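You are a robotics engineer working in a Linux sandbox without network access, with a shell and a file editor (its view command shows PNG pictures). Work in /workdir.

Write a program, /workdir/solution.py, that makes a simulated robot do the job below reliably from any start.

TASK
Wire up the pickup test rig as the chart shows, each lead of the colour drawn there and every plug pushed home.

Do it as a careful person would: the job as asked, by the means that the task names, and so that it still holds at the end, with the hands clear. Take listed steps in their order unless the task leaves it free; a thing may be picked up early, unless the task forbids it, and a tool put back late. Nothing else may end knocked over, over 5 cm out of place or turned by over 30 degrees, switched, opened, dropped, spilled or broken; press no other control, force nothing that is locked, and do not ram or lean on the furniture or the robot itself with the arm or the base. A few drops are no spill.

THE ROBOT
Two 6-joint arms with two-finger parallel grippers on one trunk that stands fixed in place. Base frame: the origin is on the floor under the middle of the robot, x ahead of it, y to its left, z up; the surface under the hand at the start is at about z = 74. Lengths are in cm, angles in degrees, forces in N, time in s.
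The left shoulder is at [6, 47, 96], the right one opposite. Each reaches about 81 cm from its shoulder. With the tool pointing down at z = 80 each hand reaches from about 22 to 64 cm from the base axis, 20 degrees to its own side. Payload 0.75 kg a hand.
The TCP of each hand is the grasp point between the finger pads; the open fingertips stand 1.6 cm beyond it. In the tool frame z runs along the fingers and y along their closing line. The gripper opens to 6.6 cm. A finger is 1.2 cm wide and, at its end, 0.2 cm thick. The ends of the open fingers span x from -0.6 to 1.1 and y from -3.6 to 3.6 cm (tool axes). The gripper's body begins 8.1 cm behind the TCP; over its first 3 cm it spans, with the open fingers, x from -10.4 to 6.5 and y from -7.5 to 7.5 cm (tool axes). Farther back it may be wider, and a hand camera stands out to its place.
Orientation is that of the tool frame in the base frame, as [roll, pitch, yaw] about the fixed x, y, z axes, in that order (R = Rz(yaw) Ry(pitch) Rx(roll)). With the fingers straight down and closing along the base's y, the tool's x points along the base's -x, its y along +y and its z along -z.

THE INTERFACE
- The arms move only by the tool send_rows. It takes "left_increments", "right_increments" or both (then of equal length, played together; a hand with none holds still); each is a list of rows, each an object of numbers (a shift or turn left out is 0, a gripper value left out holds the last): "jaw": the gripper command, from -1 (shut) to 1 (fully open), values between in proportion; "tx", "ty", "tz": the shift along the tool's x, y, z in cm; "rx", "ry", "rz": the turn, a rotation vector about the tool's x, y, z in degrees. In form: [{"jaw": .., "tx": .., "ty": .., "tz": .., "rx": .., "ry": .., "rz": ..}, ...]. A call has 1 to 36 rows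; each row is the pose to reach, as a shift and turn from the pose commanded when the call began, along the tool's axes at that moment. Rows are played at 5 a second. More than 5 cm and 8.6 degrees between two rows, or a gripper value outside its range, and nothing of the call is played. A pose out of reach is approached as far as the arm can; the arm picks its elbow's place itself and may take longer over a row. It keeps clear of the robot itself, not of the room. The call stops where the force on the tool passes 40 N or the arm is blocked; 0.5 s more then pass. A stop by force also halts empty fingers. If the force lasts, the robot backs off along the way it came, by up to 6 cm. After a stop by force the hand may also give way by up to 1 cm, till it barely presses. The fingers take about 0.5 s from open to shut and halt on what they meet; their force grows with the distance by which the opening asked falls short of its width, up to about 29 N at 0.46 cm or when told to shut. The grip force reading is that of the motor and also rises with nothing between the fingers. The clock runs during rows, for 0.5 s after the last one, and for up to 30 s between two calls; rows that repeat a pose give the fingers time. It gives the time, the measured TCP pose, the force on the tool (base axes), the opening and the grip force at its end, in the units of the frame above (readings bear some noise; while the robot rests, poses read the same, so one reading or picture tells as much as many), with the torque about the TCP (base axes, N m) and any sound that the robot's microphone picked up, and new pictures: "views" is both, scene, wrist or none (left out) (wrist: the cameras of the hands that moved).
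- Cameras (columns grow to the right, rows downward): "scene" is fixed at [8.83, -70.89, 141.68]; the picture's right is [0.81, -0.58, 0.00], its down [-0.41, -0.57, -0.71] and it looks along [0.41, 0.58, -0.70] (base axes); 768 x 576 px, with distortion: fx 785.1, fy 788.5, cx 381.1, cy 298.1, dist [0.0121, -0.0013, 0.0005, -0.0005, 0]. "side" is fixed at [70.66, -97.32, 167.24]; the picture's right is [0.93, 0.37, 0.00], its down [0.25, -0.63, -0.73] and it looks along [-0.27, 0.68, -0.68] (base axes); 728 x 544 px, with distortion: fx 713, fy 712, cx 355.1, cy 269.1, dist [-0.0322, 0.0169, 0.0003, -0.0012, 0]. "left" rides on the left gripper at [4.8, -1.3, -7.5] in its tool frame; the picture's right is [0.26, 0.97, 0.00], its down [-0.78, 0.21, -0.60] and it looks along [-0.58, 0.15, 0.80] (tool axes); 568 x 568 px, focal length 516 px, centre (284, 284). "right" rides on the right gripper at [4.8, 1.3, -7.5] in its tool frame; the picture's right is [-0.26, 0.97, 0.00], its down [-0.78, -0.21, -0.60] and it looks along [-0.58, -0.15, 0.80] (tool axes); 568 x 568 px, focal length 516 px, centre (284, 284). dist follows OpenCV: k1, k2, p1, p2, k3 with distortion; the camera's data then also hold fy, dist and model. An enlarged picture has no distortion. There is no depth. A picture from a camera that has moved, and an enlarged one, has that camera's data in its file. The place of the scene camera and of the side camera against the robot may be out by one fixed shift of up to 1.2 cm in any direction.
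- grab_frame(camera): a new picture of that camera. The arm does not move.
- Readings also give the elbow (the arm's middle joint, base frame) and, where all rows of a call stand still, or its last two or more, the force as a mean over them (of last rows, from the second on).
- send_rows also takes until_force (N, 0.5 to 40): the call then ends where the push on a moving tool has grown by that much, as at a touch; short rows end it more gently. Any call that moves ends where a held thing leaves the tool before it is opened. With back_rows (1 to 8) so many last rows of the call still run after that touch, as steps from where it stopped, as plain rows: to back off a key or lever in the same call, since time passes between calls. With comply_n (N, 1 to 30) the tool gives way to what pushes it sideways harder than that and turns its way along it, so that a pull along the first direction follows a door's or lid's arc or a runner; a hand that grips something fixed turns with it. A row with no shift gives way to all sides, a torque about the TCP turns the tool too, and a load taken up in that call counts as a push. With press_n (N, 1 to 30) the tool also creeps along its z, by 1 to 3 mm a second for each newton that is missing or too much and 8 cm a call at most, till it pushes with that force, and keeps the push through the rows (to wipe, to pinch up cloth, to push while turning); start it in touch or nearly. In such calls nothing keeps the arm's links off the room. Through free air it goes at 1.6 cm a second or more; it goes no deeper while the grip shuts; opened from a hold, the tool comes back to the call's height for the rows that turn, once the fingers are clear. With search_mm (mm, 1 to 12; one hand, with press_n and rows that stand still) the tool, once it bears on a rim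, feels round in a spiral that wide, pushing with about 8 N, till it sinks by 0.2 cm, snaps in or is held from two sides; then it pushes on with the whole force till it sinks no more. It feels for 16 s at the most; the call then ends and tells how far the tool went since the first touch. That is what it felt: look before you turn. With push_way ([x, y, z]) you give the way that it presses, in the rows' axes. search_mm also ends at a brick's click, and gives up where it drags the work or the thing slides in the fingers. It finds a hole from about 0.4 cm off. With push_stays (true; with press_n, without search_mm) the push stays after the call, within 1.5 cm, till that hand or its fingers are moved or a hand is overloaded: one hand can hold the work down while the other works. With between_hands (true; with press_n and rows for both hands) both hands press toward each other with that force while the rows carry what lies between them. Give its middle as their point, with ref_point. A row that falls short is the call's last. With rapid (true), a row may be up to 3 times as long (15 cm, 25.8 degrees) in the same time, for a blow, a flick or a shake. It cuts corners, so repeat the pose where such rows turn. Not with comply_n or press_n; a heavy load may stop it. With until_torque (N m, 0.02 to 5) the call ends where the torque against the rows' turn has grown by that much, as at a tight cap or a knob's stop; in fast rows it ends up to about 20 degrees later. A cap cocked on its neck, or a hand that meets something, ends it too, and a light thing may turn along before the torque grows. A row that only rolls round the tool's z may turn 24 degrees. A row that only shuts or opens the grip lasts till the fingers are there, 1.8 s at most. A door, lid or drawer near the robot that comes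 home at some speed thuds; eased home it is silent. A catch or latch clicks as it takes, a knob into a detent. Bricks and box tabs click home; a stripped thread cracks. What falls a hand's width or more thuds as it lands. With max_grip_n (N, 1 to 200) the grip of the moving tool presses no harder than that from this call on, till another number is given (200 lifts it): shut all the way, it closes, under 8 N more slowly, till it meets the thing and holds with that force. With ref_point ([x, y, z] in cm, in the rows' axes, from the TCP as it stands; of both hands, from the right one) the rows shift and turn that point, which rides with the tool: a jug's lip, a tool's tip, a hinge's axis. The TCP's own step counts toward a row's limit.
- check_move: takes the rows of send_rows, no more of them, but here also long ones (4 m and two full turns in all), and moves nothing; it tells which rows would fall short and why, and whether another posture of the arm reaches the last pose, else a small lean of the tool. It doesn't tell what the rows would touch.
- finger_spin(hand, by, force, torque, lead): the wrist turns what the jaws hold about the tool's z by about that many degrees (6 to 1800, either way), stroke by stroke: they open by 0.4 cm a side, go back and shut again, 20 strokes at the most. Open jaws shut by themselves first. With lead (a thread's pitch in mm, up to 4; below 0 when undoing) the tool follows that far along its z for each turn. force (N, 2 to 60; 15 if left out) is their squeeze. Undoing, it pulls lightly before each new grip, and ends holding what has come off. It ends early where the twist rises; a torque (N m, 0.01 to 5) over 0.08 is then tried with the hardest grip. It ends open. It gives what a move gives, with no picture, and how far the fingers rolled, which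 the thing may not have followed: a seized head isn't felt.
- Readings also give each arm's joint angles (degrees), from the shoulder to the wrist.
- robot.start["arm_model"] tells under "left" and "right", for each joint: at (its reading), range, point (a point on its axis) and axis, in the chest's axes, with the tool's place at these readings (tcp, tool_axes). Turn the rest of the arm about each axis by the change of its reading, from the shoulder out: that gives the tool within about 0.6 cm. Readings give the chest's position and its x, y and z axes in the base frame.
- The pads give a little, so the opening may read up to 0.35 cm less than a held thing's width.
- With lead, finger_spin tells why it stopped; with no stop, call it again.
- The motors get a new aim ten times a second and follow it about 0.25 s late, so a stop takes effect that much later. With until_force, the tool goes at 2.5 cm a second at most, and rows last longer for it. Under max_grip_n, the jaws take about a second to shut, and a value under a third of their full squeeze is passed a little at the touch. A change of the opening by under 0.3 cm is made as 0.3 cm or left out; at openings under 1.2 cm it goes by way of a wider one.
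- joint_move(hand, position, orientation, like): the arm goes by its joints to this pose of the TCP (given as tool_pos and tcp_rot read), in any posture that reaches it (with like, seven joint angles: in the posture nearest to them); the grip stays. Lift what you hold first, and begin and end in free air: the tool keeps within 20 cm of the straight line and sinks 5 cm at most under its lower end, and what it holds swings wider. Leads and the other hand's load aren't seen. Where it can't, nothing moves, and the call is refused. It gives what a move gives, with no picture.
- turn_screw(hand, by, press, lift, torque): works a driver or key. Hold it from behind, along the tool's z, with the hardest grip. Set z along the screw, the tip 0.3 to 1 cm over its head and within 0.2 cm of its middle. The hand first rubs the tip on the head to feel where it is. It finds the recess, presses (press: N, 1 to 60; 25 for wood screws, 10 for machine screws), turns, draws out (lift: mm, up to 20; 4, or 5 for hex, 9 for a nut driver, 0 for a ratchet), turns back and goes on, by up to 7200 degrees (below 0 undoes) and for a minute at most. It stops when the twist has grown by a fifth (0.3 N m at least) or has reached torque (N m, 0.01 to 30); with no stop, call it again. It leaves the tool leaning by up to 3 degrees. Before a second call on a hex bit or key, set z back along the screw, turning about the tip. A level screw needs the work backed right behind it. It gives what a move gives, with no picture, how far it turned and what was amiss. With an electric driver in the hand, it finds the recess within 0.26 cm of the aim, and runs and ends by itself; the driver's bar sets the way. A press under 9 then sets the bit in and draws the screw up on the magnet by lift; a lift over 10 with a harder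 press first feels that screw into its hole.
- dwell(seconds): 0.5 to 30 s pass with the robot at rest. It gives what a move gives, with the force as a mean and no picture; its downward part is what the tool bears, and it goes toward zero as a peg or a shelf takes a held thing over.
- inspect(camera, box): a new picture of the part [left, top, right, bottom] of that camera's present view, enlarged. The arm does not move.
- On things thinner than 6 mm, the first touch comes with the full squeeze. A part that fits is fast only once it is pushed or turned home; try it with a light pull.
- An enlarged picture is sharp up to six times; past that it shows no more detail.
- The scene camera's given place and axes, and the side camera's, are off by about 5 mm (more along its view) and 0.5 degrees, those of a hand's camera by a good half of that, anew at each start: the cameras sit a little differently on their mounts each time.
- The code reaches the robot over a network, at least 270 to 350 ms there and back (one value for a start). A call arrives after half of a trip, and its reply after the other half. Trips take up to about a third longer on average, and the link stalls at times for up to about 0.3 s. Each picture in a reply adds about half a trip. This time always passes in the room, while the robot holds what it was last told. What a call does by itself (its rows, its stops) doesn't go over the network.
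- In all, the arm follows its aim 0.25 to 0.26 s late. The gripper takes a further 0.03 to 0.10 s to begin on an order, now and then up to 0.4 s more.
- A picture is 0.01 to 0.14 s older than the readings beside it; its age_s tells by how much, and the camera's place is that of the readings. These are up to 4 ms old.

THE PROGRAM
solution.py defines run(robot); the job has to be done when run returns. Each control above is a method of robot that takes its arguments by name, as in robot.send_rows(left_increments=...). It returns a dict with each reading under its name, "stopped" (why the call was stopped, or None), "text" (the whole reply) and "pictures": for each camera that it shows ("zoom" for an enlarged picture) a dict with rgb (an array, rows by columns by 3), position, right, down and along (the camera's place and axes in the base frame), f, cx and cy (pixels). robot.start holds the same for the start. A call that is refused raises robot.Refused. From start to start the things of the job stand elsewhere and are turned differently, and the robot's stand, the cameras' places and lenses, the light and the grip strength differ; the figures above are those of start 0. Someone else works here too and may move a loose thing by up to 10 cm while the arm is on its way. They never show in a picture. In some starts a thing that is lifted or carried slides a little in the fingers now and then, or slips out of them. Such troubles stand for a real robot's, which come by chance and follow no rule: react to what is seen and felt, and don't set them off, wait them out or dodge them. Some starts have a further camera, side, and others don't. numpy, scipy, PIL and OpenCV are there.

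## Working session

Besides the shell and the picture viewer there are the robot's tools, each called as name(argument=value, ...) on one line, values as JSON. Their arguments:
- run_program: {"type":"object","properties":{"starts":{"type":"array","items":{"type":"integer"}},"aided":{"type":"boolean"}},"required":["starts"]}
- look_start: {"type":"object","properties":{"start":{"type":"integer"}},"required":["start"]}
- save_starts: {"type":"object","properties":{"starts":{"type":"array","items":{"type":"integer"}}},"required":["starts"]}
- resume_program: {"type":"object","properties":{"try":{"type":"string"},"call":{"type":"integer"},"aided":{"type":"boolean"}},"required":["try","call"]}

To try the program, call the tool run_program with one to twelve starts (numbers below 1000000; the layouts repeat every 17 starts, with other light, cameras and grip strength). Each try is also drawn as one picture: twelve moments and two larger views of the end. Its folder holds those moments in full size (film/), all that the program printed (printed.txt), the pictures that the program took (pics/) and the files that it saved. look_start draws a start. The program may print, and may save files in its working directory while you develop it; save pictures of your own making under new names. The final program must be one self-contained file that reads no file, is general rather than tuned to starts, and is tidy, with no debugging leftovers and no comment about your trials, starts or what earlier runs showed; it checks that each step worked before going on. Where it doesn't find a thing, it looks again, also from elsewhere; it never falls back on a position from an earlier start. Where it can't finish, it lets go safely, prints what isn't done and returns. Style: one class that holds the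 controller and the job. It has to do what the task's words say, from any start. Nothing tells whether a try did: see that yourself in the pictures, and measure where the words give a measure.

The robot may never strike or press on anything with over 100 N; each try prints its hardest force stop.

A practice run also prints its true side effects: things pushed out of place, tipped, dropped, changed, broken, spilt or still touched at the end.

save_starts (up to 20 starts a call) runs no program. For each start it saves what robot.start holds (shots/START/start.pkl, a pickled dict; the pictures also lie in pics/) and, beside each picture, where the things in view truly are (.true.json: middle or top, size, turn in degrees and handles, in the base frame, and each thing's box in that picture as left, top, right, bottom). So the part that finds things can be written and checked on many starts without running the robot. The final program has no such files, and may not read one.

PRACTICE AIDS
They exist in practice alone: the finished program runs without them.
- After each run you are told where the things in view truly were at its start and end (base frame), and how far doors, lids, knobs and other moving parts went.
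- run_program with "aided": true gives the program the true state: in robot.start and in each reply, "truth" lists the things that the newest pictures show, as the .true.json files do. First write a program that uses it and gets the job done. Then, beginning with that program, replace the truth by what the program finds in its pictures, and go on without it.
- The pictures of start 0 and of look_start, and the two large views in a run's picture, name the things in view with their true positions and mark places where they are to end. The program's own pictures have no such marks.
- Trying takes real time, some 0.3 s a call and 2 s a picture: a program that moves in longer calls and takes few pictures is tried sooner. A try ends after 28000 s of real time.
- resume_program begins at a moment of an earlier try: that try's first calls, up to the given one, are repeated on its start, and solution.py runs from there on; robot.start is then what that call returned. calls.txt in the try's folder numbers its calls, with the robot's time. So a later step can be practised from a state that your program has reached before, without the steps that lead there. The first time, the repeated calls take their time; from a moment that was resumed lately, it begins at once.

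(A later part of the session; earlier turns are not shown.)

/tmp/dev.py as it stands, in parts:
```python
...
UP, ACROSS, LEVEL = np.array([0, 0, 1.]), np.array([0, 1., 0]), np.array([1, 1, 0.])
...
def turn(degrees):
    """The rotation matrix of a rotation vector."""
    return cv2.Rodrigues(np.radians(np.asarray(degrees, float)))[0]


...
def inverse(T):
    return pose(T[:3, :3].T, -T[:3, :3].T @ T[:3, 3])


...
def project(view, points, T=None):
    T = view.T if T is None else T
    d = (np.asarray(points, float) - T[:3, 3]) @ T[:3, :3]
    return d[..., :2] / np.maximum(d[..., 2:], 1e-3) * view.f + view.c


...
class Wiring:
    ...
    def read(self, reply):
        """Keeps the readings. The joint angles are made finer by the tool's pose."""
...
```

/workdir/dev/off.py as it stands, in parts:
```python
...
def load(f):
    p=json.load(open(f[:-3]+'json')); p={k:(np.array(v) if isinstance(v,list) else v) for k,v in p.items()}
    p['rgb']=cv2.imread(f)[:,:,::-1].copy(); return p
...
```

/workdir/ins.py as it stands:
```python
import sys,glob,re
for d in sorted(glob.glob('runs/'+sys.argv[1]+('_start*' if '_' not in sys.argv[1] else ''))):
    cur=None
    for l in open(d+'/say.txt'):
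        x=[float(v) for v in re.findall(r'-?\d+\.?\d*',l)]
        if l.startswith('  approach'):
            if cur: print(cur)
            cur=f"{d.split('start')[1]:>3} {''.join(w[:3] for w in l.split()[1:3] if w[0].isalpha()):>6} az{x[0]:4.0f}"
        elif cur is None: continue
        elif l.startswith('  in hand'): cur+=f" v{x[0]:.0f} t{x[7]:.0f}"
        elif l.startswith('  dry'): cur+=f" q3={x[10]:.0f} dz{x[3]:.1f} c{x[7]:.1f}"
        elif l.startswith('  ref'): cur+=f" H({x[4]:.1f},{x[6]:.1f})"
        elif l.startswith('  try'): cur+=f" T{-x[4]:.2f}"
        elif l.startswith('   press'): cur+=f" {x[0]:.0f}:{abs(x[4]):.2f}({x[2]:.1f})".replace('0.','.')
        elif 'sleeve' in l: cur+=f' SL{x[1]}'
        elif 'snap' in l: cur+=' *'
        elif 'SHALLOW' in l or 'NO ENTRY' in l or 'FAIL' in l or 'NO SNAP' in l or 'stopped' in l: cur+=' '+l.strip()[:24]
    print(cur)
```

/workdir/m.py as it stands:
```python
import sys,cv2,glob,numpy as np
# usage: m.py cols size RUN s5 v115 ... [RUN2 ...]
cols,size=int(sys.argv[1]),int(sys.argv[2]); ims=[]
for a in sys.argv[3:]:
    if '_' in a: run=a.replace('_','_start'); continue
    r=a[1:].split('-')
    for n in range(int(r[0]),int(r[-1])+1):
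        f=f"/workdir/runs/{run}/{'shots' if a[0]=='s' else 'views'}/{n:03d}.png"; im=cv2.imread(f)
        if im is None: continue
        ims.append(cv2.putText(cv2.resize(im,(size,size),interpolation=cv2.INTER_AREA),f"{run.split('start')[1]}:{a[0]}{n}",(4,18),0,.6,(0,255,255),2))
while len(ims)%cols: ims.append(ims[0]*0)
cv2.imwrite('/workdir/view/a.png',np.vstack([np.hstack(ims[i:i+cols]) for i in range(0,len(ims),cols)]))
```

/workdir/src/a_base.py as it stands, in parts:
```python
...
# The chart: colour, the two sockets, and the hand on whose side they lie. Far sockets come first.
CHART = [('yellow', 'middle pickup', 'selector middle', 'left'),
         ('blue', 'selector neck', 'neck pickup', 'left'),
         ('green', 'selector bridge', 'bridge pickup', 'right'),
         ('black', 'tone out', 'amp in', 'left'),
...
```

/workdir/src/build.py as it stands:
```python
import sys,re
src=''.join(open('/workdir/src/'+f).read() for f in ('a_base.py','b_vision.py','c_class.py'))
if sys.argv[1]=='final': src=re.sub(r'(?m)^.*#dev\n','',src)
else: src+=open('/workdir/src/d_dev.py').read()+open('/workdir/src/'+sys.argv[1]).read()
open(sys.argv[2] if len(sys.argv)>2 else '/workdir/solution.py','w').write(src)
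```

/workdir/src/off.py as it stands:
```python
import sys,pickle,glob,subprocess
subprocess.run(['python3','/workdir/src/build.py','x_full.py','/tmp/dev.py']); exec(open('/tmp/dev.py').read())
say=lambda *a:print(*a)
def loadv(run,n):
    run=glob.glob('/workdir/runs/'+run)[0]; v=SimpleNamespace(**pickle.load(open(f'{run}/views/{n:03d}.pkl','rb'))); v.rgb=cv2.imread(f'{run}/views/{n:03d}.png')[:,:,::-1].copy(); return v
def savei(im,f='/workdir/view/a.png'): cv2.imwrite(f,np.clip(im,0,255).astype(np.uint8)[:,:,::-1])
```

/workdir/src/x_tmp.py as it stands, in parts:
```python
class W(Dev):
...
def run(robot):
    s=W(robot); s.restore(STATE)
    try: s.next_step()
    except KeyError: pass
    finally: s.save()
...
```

resume_program(try="034_start4", call=429, aided=true)

```text
start 4: the program ran to its end; ended at 1151 s after 37 calls; force stops 0; side effects: none; picture: runs/035_start4/film.png
truly, at the start (base frame, cm): blue lead middle [54.0, 39.6, 74.3]; blue plug middle [55.3, 30.2, 74.6], turned 132.0 degrees; blue plug middle [51.3, 30.5, 74.6], turned 43.0 degrees; yellow lead middle [44.7, 37.1, 74.3]; yellow plug middle [47.8, 28.1, 74.6], turned 121.0 degrees; yellow plug middle [43.8, 27.6, 74.6], turned 130.0 degrees; red lead middle [35.0, 34.1, 74.3]; red plug middle [38.1, 25.3, 74.6], turned 148.0 degrees; red plug middle [34.1, 24.8, 74.6], turned 143.0 degrees; black lead middle [24.2, 33.9, 74.3]; black plug middle [27.6, 24.9, 74.6], turned 147.0 degrees; black plug middle [23.7, 24.3, 74.6], turned 128.0 degrees; green lead middle [52.7, -28.3, 74.3]; green plug middle [52.7, -18.8, 74.6], turned 60.0 degrees; green plug middle [48.8, -19.6, 74.6], turned 147.0 degrees; black lead middle [46.7, -28.6, 74.3]
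truly, at the end (base frame, cm): blue lead middle [49.1, 12.7, 82.4]; blue plug middle [41.1, 7.1, 79.3], turned 101.0 degrees; blue plug middle [51.7, 14.5, 79.3], turned 21.0 degrees; yellow lead middle [46.5, 0.3, 83.8]; yellow plug middle [41.1, 2.3, 79.3], turned -28.0 degrees; yellow plug middle [51.7, 3.5, 79.3], turned 110.0 degrees; red lead middle [35.0, 34.1, 74.3]; red plug middle [38.1, 25.3, 74.6], turned 148.0 degrees; red plug middle [34.1, 24.8, 74.6], turned 143.0 degrees; black lead middle [32.4, 12.0, 84.9]; black plug middle [30.3, 5.9, 79.3], turned 85.0 degrees; black plug middle [30.3, 12.1, 79.3], turned -19.0 degrees; green lead middle [49.8, -4.4, 84.0]; green plug middle [51.7, -7.5, 79.3], turned 72.0 degrees; green plug middle [41.1, -2.5, 79.3], turned 83.0 degrees; black lead middle [46.7, -28.6, 74.3]
```

```bash
cd /workdir && cut -c1-170 runs/035_start4/say.txt | grep -v shot; ls runs/035_start4/shots | wc -l; python3 m.py 5 380 035_4 v3-7 s1-10
```

```text
 step black ['tone out'] [] plug None call 431 t 1098.4
  approach amp in -83.79 49.56
  in hand 3 [0.4 -0.05 1.39] was [0.02 -0. 1.07] tilt 51.80 50.0 0.74
  dry 4 [0.17 0.11 0.12] hole [0.07 -0.08 0.12] 0.97 q [34.13 19.54 131.06 107. 41.22 -144.69] bias [-0.03 -0.05 0.31 0.55 0.05 0.07]
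  ref 5 stroke err [0.07 -0.11 -0.26] hole [0.57 -0.1 -0.15]
  try [0. 0.] got [-0.06 0.08 -0.48]
   press 6.0 tilt 50.49 [-0.15 -0.04 -0.82] F [-2.93 -2. 7.8 ] 1.21
   TEXT ['heard: snap']
   press 12.0 tilt 50.49 [-0.17 -0.04 -1.4 ] F [-1.3 0.04 10.8 ] 1.21
   press 12.0 tilt 50.49 [-0.09 -0.02 -1.42] F [-7.93 -4.59 23.2 ] 1.19
12
```

View /workdir/view/a.png

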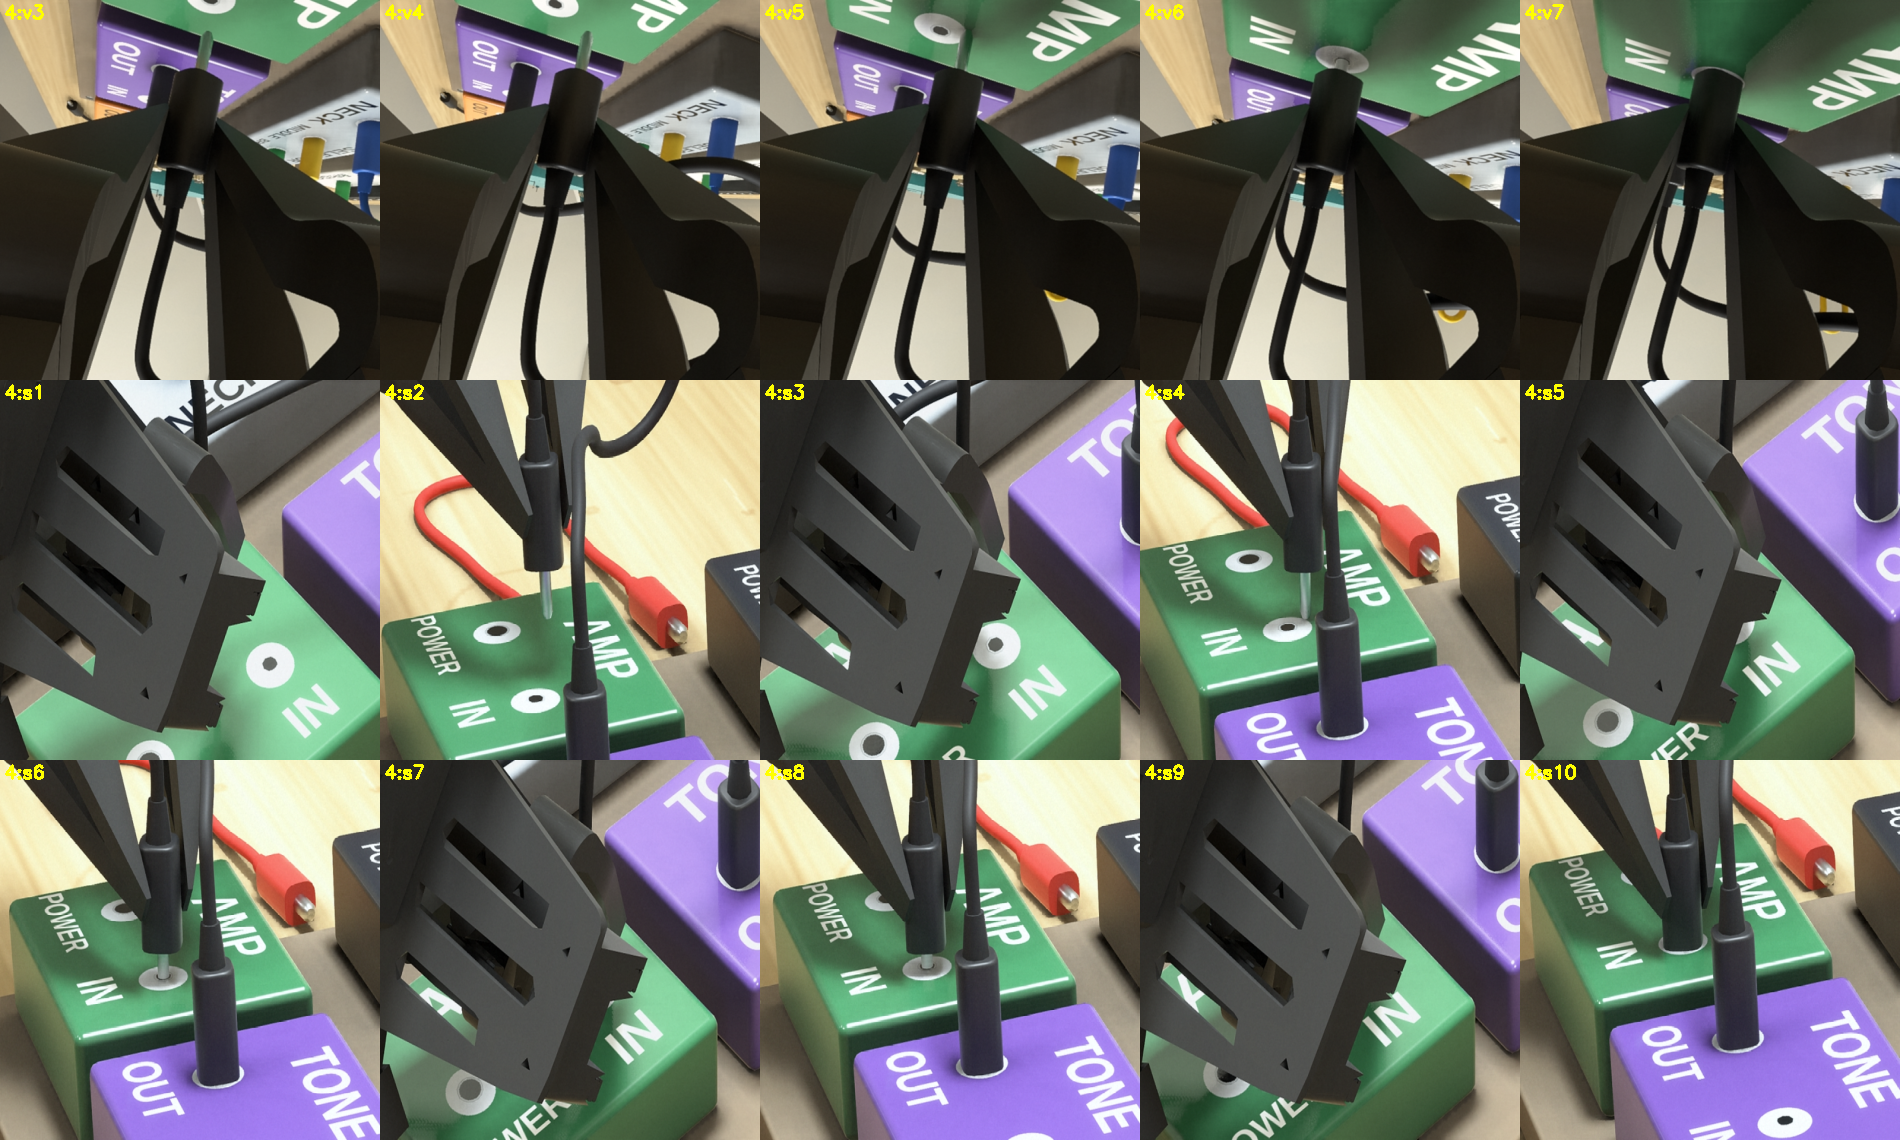

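```bash
cd /workdir && cat > src/t8.py <<'E'
exec(open('/workdir/src/off.py').read())
import os; os.chdir('/workdir'); sys.argv=['x','028','029','032','034']; __name__='m'; exec(open('/workdir/ins3.py').read())
from collections import Counter
C=Counter(); W=Counter()
for r in rows:
    try: vs=[loadv(r['run'],r['v']+k) for k in (-2,-1,0,1,2)]
    except Exception: continue
    a=vs[0]
    if not hasattr(a,'tool'): continue
    T=inverse(a.tool)@a.T; m=np.array(r['mid']); ax=turn(ACROSS*r['tilt'])@UP
    x,y=project(a,m-1.3*ax,T).astype(int)
    I=[cv2.GaussianBlur(np.log(v.rgb.astype(np.float32)+6),(0,0),1) for v in vs]; res=[]
    for A,B in zip(I,I[1:]):
        t=A[y-14:y+14,x-22:x+22]; w=B[max(y-44,0):y+44,x-32:x+32]
        c=cv2.matchTemplate(w,t,cv2.TM_CCOEFF_NORMED); i,j=np.unravel_index(c.argmax(),c.shape); res.append(int(i-(y-14-max(y-44,0))))
    ws=[v.width for v in vs]+[r['w']]; W[(ws[2]>1.15,ws[4]>1.15,ws[5]>1.15)]+=1
    if max(map(abs,res))>=3: print(r['run'],r['name'],r['how'],r['v'],ws,round(r['al'],2),r['H'],res,'n',r['n'],r['snap'])
print(W,len(rows))
E
python3 src/t8.py; python3 - <<'E'
import subprocess,re,numpy as np
L=[l for r in ('028','029','032','034') for l in subprocess.run(['python3','ins.py',r],capture_output=True,text=True).stdout.split('\n')]
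R=[]
for l in L:
    m=re.search(r'T(-?[\d.]+)(?: 5:([\d.]+)\(\S+\))? 6:([\d.]+)\(',l)
    if m:
        red=bool(re.search('bat|amppow',l[:12])); d=float(m.group(1))+float(m.group(2) or 0); piv=bool(re.search(r'SL0.0 SL0.0|SL0.0 SL0.62|SL0.2 SL0.0',l))
        R.append((red,d,float(m.group(3)),piv,l.count(' T')-l.count(' TEXT')))
R=np.array(R,float)
for red in (0,1):
    for lo,hi in ((.2,.25),(.25,.3),(.3,.35),(.35,.45),(.45,2)):
        k=(R[:,0]==red)&(R[:,1]>=lo)&(R[:,1]<hi); print(red,lo,k.sum(),'6N depth',np.percentile(R[k,2],[10,50,90]).round(2) if k.any() else '','pivots',R[k,3].sum())
print('tries',np.bincount(R[:,4].astype(int)))
print('6N<.5 nonred',((R[:,0]==0)&(R[:,2]<.5)).sum(),R[(R[:,0]==0)&(R[:,2]<.5),3].sum())
E
```

```text
032_start0 volume out air 125 [1.24, 1.24, 1.24, 1.24, 1.24, 1.24] 0.26 [0.14, 0.1, -0.02] [0, 0, 0, 3] n 11 0
032_start19 amp power air 173 [1.18, 1.18, 1.18, 1.18, 1.16, 1.16] 0.57 [1.1, 0.01, -0.43] [0, 0, 0, 4] n 2 1
034_start1 amp power air 404 [1.22, 1.22, 1.22, 1.22, 1.21, 1.22] 0.16 [0.66, -0.11, -0.43] [0, 0, 0, 10] n 4 1
034_start11 volume in air 180 [0.9, 0.87, 0.87, 0.87, 0.86, 0.86] 0.19 [1.58, 0.03, -0.45] [-1, -9, -16, -19] n 1 1
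034_start2 bridge pickup air 208 [1.21, 1.21, 1.21, 1.21, 1.21, 1.21] 0.02 [0.26, -0.01, -0.18] [0, 0, 0, 4] n 3 1
034_start2 battery table 633 [1.09, 1.09, 1.09, 1.09, 1.09, 1.09] 0.59 [0.71, -0.01, -0.41] [0, 3, 6, 1] n 8 0
034_start4 amp in air 136 [1.21, 1.21, 1.21, 1.21, 1.14, 1.08] 0.53 [0.95, -0.1, -0.38] [0, 0, 0, 12] n 8 0
034_start8 selector out table 317 [1.08, 1.08, 1.08, 1.08, 1.08, 1.08] 1.31 [0.63, -0.03, -0.45] [3, -3, -1, 0] n 13 0
Counter({(False, False, False): 180, (True, True, True): 90, (True, True, False): 4, (True, False, False): 4}) 278
0 0.2 5 6N depth [0.27 0.34 0.4 ] pivots 1.0
0 0.25 23 6N depth [0.32 0.46 0.7 ] pivots 3.0
0 0.3 59 6N depth [0.43 0.67 0.72] pivots 0.0
0 0.35 138 6N depth [0.65 0.71 0.77] pivots 0.0
0 0.45 9 6N depth [0.69 0.78 0.84] pivots 0.0
1 0.2 13 6N depth [0.26 0.3  0.4 ] pivots 1.0
1 0.25 24 6N depth [0.27 0.36 0.43] pivots 1.0
1 0.3 3 6N depth [0.39 0.4  0.4 ] pivots 0.0
1 0.35 3 6N depth [0.38 0.45 0.45] pivots 0.0
1 0.45 0 6N depth  pivots 0.0
tries [  0 242  22   8   3   1   0   0   0   0   0   0   0   0   0   0   0   1]
6N<.5 nonred 43 4.0
```

```bash
cd /workdir && python3 - <<'E'
import json,glob
f=sorted(glob.glob('shots/*/pics/*scene.true.json')+glob.glob('shots/*/*.true.json'))[0]
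d=json.load(open(f)); d=d if isinstance(d,list) else d.get('things',d)
for t in d:
    if 'plug' in str(t.get('name')): print(t)
E
python3 - <<'E'
import cv2,numpy as np
a=cv2.imread('/workdir/runs/035_start4/shots/002.png'); b=cv2.imread('/workdir/runs/035_start4/shots/010.png')
cv2.imwrite('/workdir/view/a.png',np.hstack([cv2.resize(a[60:460,200:600],(800,800),interpolation=cv2.INTER_CUBIC),cv2.resize(b[60:460,200:600],(800,800),interpolation=cv2.INTER_CUBIC)]))
E
```

```text
{'name': 'blue plug', 'centre': [57.3, 16.3, 74.6], 'size': [1.2, 1.2, 5.0], 'yaw': 131.0, 'tilt': 90, 'foot_top_z': [74.0, 75.2], 'box': [294, 146, 310, 165]}
{'name': 'blue plug', 'centre': [53.3, 16.6, 74.6], 'size': [1.2, 1.2, 5.0], 'yaw': 42.0, 'tilt': 90, 'foot_top_z': [74.0, 75.2], 'box': [269, 154, 286, 173]}
{'name': 'yellow plug', 'centre': [48.3, 18.0, 74.6], 'size': [1.2, 1.2, 5.0], 'yaw': 95.0, 'tilt': 90, 'foot_top_z': [74.0, 75.2], 'box': [238, 160, 249, 181]}
{'name': 'yellow plug', 'centre': [44.5, 19.4, 74.6], 'size': [1.2, 1.2, 5.0], 'yaw': 102.0, 'tilt': 90, 'foot_top_z': [74.0, 75.2], 'box': [211, 164, 221, 185]}
{'name': 'red plug', 'centre': [38.4, 16.9, 74.6], 'size': [1.2, 1.2, 4.6], 'yaw': 130.0, 'tilt': 90, 'foot_top_z': [74.0, 75.2], 'box': [178, 188, 192, 208]}
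{'name': 'red plug', 'centre': [34.5, 17.6, 74.6], 'size': [1.2, 1.2, 4.6], 'yaw': 126.0, 'tilt': 90, 'foot_top_z': [74.0, 75.2], 'box': [150, 195, 164, 216]}
{'name': 'black plug', 'centre': [26.7, 16.2, 74.6], 'size': [1.2, 1.2, 5.0], 'yaw': 141.0, 'tilt': 90, 'foot_top_z': [74.0, 75.2], 'box': [97, 220, 115, 242]}
{'name': 'black plug', 'centre': [22.7, 16.1, 74.6], 'size': [1.2, 1.2, 5.0], 'yaw': 122.0, 'tilt': 90, 'foot_top_z': [74.0, 75.2], 'box': [68, 233, 86, 254]}
{'name': 'green plug', 'centre': [54.9, -31.2, 74.6], 'size': [1.2, 1.2, 5.0], 'yaw': 82.0, 'tilt': 90, 'foot_top_z': [74.0, 75.2], 'box': [483, 349, 526, 366]}
{'name': 'green plug', 'centre': [51.7, -33.5, 74.6], 'size': [1.2, 1.2, 5.0], 'yaw': 170.0, 'tilt': 90, 'foot_top_z': [74.0, 75.2], 'box': [474, 374, 519, 392]}
```

View /workdir/view/a.png

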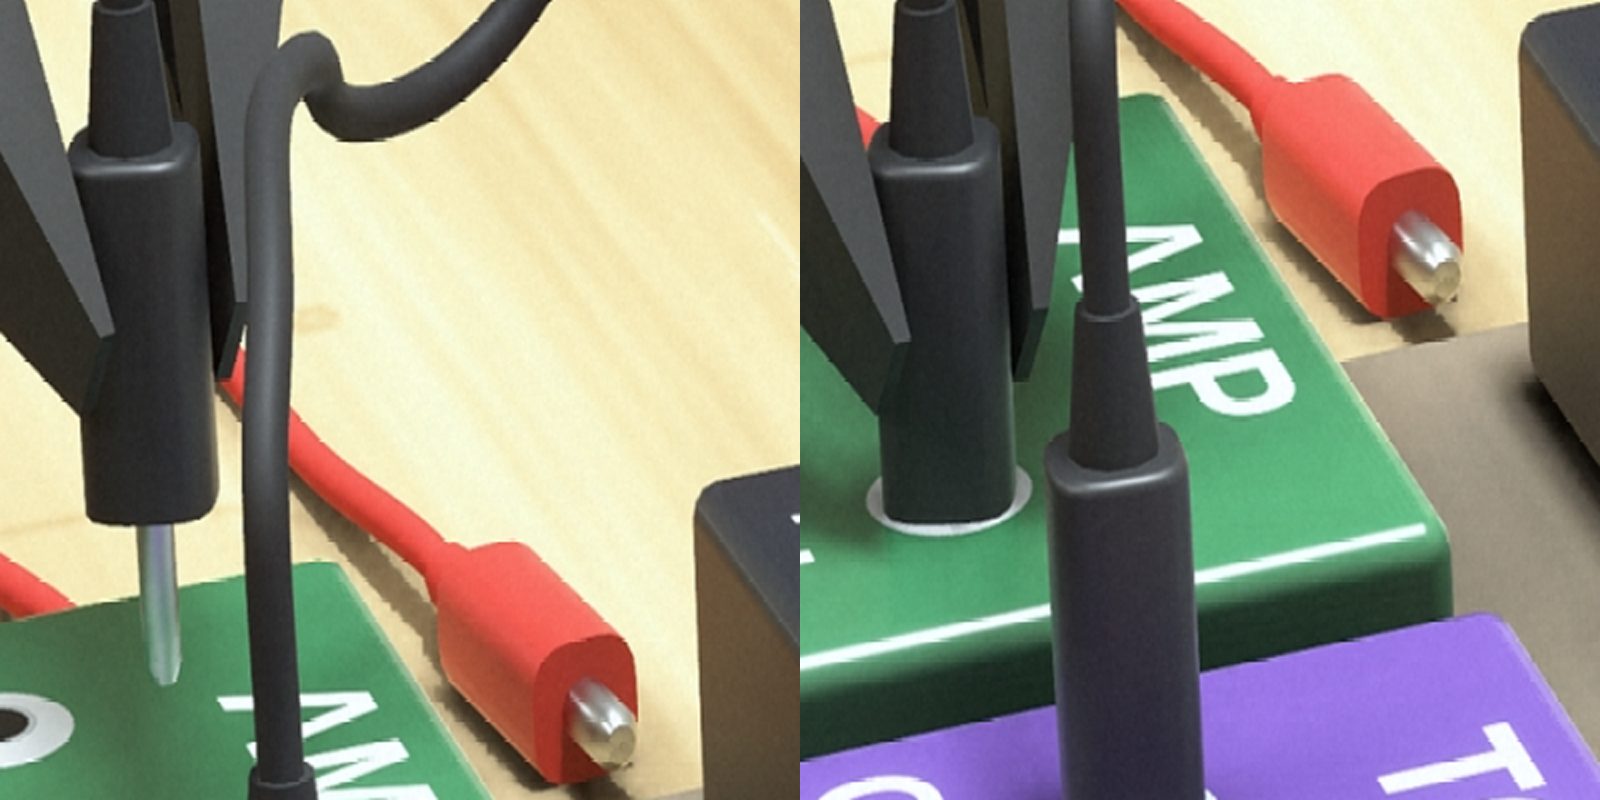

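```bash
cd /workdir && for s in 0 1; do awk '/SABOTAGE A/{f=1} f' runs/034_start$s/say.txt | head -22 | cut -c1-230 | grep -v "^  hanging.*\[\]$"; done; awk '/SABOTAGE E/{f=1} f' runs/034_start8/say.txt | grep -v press | head -24 | cut -c1-200;  awk '/SABOTAGE E/{f=1} f' runs/034_start3/say.txt | grep -v "press\|try" | head -42 | cut -c1-170
```

```text
SABOTAGE A left 11 22 call 35
   TEXT ['heard: thud']
FAIL let go on purpose call 39 [0.0, 6.6]
  shot 1
 step yellow [] [] None None call 45 t 133.4
  rig views [22, 23, 24, 25, 26, 27, 28, 29]
  found []
  table views [30, 31, 32]
  found []
  table views [33, 34, 35]
  found [([55.12, 39.77, 74.6 ], [0.94, 0.35, 0. ], 0.58)]
  option -8.6 [55.12 39.77 74.6 ] plug left
  pick view 36 [([0.04, -0.03, 0. ], 0.61)]
  pick view 37 [([0., 0., 0.], 0.62)]
  closed 1.1 opening 3.4 at [0.38 -0.91 -0. ]
 step yellow [] [] plug None call 76 t 222.2
FAIL no plug hangs there call 83 [1.09, 6.6]
  shot 2
 step yellow [] [] plug None call 88 t 268.4
SABOTAGE A left 15 23 call 129
   TEXT ['heard: thud, thud']
FAIL let go on purpose call 133 [0.0, 2.96]
  shot 3
 step blue [] [] None None call 142 t 374.4
  rig views [49, 50, 51, 52, 53, 54, 55, 56]
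  found [([55.84, 20.66, 74.93], [-1., -0.07, -0. ], 0.59), ([55.11, 20.14, 75.56], [-0.07, 0.6, -0.8 ], 0.52), ([57.17, 20.93, 74.83], [0.99, 0.13, -0.03], 0.43), ([56.69, 20.42, 75.5 ], [0.88, 0.4, -0.27], 0.43)]
  option -1.3 [55.11 20.14 75.56] plug left
  pick view 57 []
FAIL the plug is no longer there call 159 [3.4, 2.96]
  shot 4
 step blue [] [] None None call 164 t 454.9
  rig views [58, 59, 60, 61, 62, 63, 64, 65]
  found [([55.59, 20.43, 75.21], [-0.5, 0.5, -0.7], 0.53), ([56.69, 20.88, 74.82], [0.93, 0.35, -0.11], 0.44)]
  option -2.9 [56.69 20.88 74.82] plug left
  pick view 66 [([-0.98, 0.14, 0. ], 0.44)]
  pick view 67 [([-0.02, -0.03, 0. ], 0.45)]
  closed 1.12 opening 3.17 at [-0.03 -0.26 -0.33]
 step blue [] [] plug None call 188 t 539.9
SABOTAGE E right 7 9 call 357
FAIL let go on purpose call 361 [3.04, 0.0]
  shot 5
 step black ['tone in'] [] None None call 370 t 934.4
  approach tone in 91.04 49.19
   TEXT ['heard: pop']
 step black [] [] plug None call 381 t 964.0
  hanging [122, 123] [([-3.54, -4.81, 0.54], [0.4, 0.09, -0.91], 0.74), ([-3.48, -5.73, 0.53], [0.4, -0.47, -0.78], 0.67)]
  hanging [124, 125] [([0.07, 0.11, 0.02], [0.39, 0.11, -0.91], 0.77)]
  pinch [32.63 -8.67 106.23] kink 0.30 azimuth -70
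 step black [] [] plug cord call 391 t 999.3
  approach tone in 91.04 49.19
  in hand 130 [0.12 0.02 1.05] was [0.15 -0. 1.08] tilt 53.93 50.0 0.70
   TEXT ['stopped in row 4 (right hand): the force on the tool passed its limit at 40 N (the readings are from after the']
FAIL stopped in row 4 (right hand): the force on the tool passed its limit at 40 N (the readings are from after the stop); the commanded pose is now the measured one call 399 [0.11, 1.08]
  shot 6
 step black [] [] plug cord call 401 t 1017.7
  approach tone in 91.04 49.19
  in hand 135 [0.12 -0.02 1.05] was [0.12 0.02 1.05] tilt 54.19 53.93 0.70
  dry 136 [2.56 1.93 2.22] hole [0. 0. 0.] -0.0 q [47.93 27.28 116.95 101.31 40.18 -133.01] bias [-3. 3. 2.93 -1. -1. -1. ]
   TEXT ['stopped in row 5 (right hand): the force on the tool passed its limit at 40 N (the readings are from after the']
FAIL stopped in row 5 (right hand): the force on the tool passed its limit at 40 N (the readings are from after the stop); the commanded pose is now the measured one call 411 [0.11, 1.08]
  shot 7
 step black [] [] plug cord call 413 t 1040.0
SABOTAGE E left 7 9 call 147
FAIL let go on purpose call 151 [0.0, 2.99]
  shot 2
 step blue ['selector neck'] [] None None call 160 t 416.8
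  approach selector neck -66.28 50.41
   TEXT ['heard: pop']
 step blue [] [] plug None call 172 t 445.6
  hanging [56, 57] [([0.36, 1.56, 0.81], [-0.34, -0.33, -0.88], 0.72)]
  hanging [58, 59] [([-0.03, -0.03, -0.02], [-0.35, -0.34, -0.87], 0.74)]
  pinch [45.04 6.51 106.6 ] kink 0.47 azimuth 100
 step blue [] [] plug cord call 182 t 481.4
  approach selector neck -66.28 50.41
  in hand 64 [0.31 0.01 1.07] was [0.31 -0. 1.07] tilt 51.62 50.0 0.69
  dry 65 [0.14 0.14 0.19] hole [0. 0. 0.] 0.27 q [20.77 26.91 117.51 101.42 32.99 -132.57] bias [0.06 -0.12 0.08 -0.14 0.06 0.29]
  ref 66 stroke err [0.09 -0.03 -0.13] hole [0.06 0.09 -0.13]
   TEXT ['heard: snap']
 step blue ['selector neck'] [] None cord call 202 t 528.3
  hanging [68, 69] [([0.69, -1.94, -0.46], [0.19, -0.3, -0.93], 0.67)]
  hanging [71, 72] [([0.68, -0.64, 0.25], [0.06, -0.11, -0.99], 0.72)]
 step blue ['selector neck'] [] plug None call 217 t 569.4
  approach neck pickup -58.52 50.82
  in hand 75 [0.18 0.01 1.13] was [0.03 0. 1. ] tilt 42.28 50.0 0.65
  in hand 78 [0.24 0.02 1.19] was [0.18 0.01 1.13] tilt 40.31 42.28 0.59
  dry 79 [0.12 -0.16 0.29] hole [-0.08 -0.02 -0.1 ] 1.18 q [11.38 33.33 96.22 -120.21 -35.99 88.98] bias [-0.81 0.02 -0.26 -0.23 0.34 -0.04]
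  ref 80 stroke err [-0.02 -0.08 -0.26] hole [0.28 -0.05 -0.36]
  SHALLOW
  in hand 83 [0.04 0. 0.96] was [0.24 0.02 1.19] tilt 50.00 40.31 0.49
  in hand 86 [0.07 0. 0.98] was [0.04 0. 0.96] tilt 37.65 50.00 0.53
  dry 87 [0.09 -0.22 0.27] hole [-0.1 -0.03 -0.11] 1.14 q [12.22 33.52 95.08 -126.01 -35.81 94.97] bias [-0.58 0.09 -0.37 -0.14 0.24 -0.29]
  ref 88 stroke err [0.18 -0.03 -0.07] hole [-0.01 -0.01 -0.18]
  NO ENTRY
  in hand 91 [0.04 -0.01 0.95] was [0.07 0. 0.98] tilt 50.34 37.65 0.47
  in hand 94 [0.05 -0.01 0.96] was [0.04 -0.01 0.95] tilt 44.93 50.34 0.52
  dry 95 [-0.09 -0.09 0. ] hole [-0.07 -0.04 -0.1 ] 1.18 q [10.17 34.12 98.6 -109.37 -35.58 77.82] bias [-0.73 0.13 -0.25 -0.53 0.27 0.32]
  ref 96 stroke err [0.07 0.1 -0.02] hole [-0.08 -0.03 -0.12]
  NO ENTRY
FAIL the plug does not go into neck pickup call 282 [1.12, 3.01]
  shot 3
 step blue ['selector neck'] [] plug None call 287 t 758.0
 step blue ['selector neck'] [] None None call 291 t 769.4
  approach selector neck -66.28 50.41
   TEXT ['heard: pop']
```

```bash
cd /workdir && python3 m.py 6 320 034_0 s1-2 v36 v38-39 s4 034_1 s3 s5 v67-69 s7 034_8 s5 v124-126 v130 s6 034_3 v68 v71 v75 v80 v88 s3
```

```text
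(no output)
```

View /workdir/view/a.png

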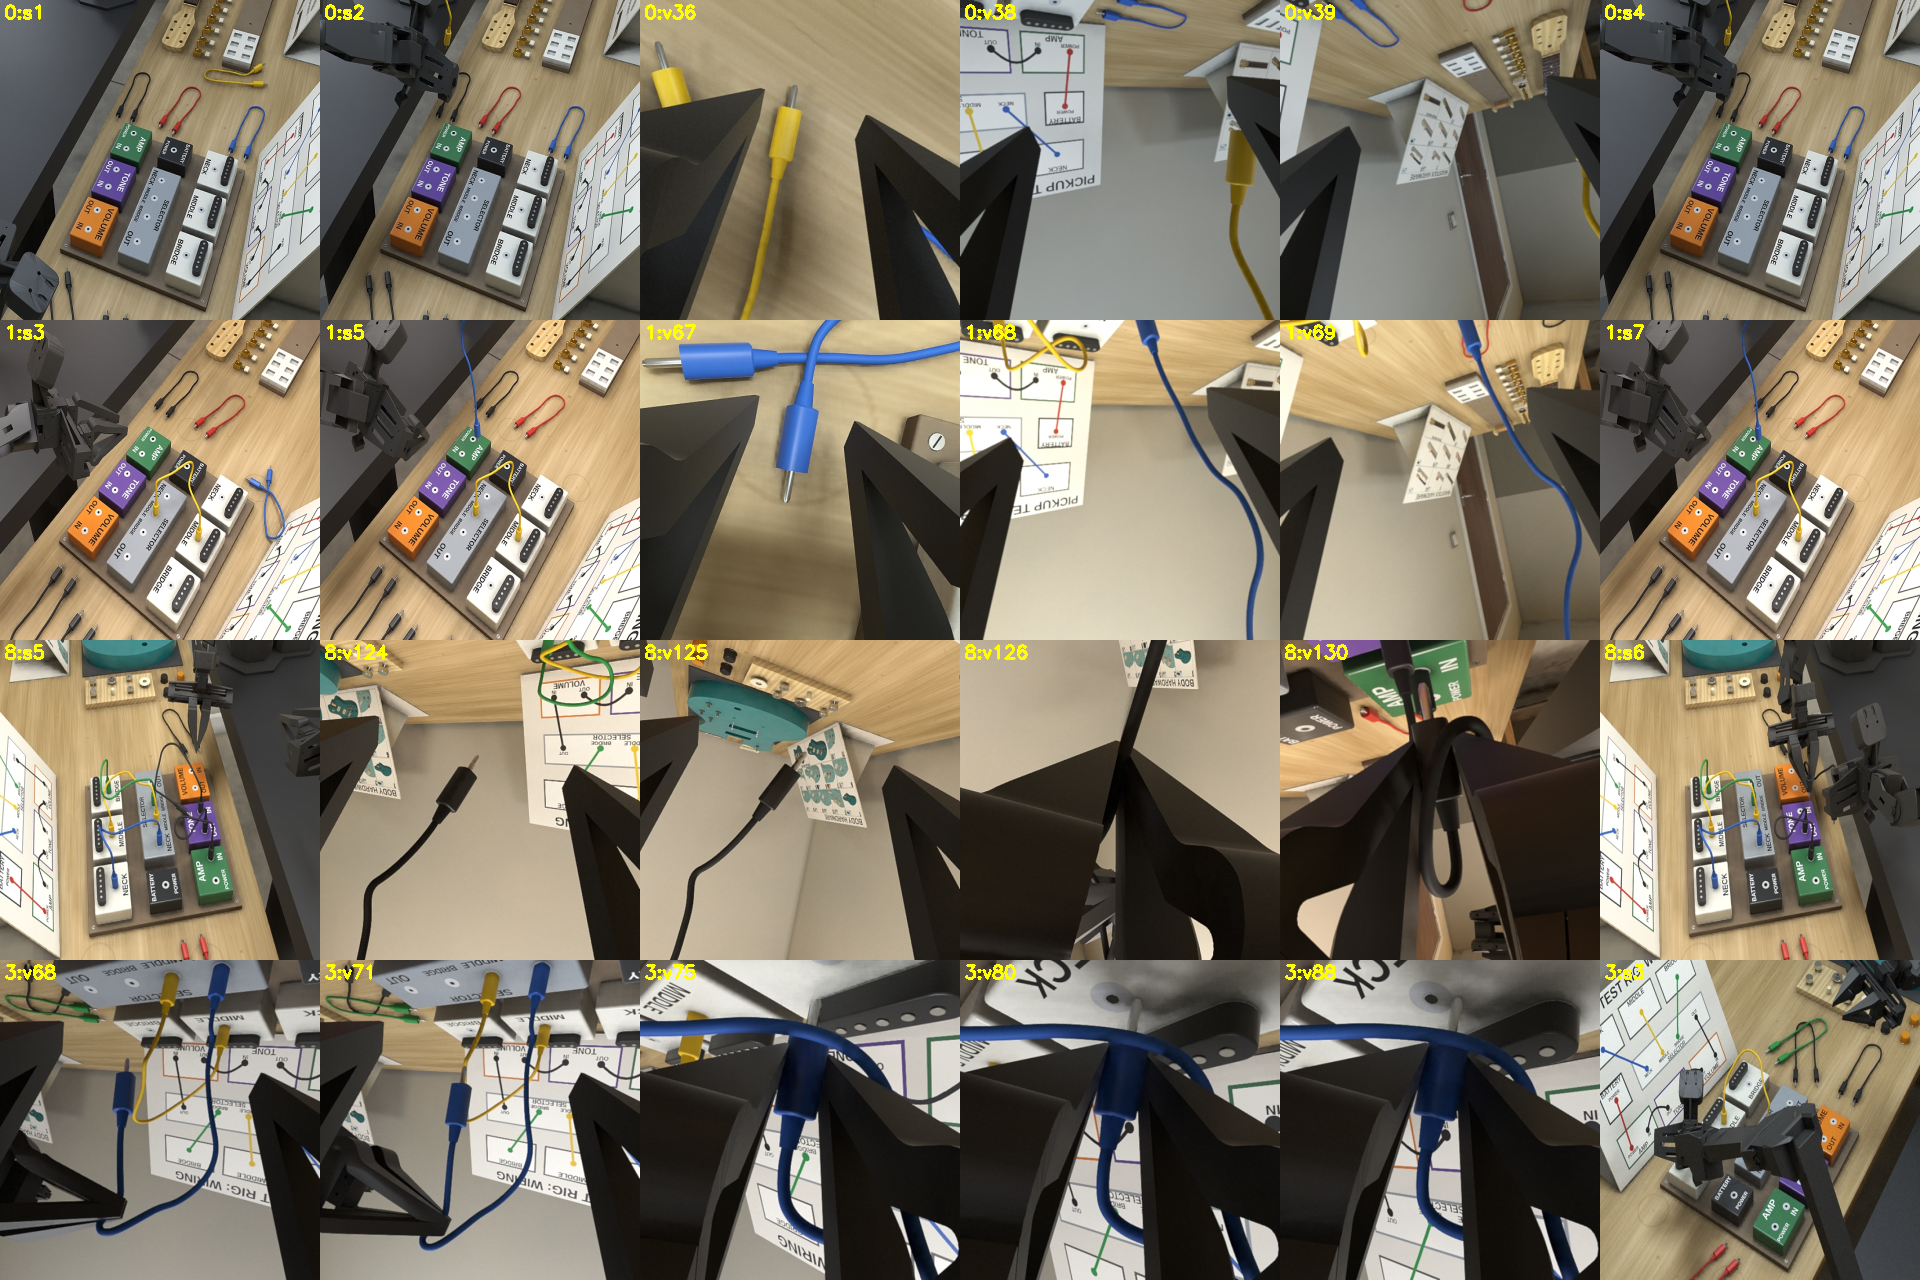

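```bash
cd /workdir && cat > mont2.py <<'E'
import sys,cv2,numpy as np
args=sys.argv[1:]; sys.argv=['x']+args[1:]; __name__='m'; exec(open('/workdir/ins3.py').read())
names=['selector middle','neck pickup','bridge pickup','amp in','volume out','volume in','amp power']
if args[0]=='1': names=['middle pickup','selector neck','selector bridge','tone out','tone in','selector out','battery']
runs=sorted({r['run'] for r in rows}); S=150; out=np.zeros((7*S,len(runs)*S,3),np.uint8)
for j,run in enumerate(runs):
    for i,n in enumerate(names):
        k=[r for r in rows if r['run']==run and r['name']==n]
        if k:
            r=k[0]; im=cv2.resize(cv2.imread(f"runs/{run}/views/{r['v']+2:03d}.png")[:400,84:484],(S,S),interpolation=cv2.INTER_AREA)
            out[i*S:(i+1)*S,j*S:(j+1)*S]=cv2.putText(im,f"{run.split('start')[1]} a{r['az']:.0f} n{r['n']}",(2,S-5),0,.45,(0,255,255),1)
cv2.imwrite('view/a.png',out)
E
python3 mont2.py 2 034
```

```text
(no output)
```

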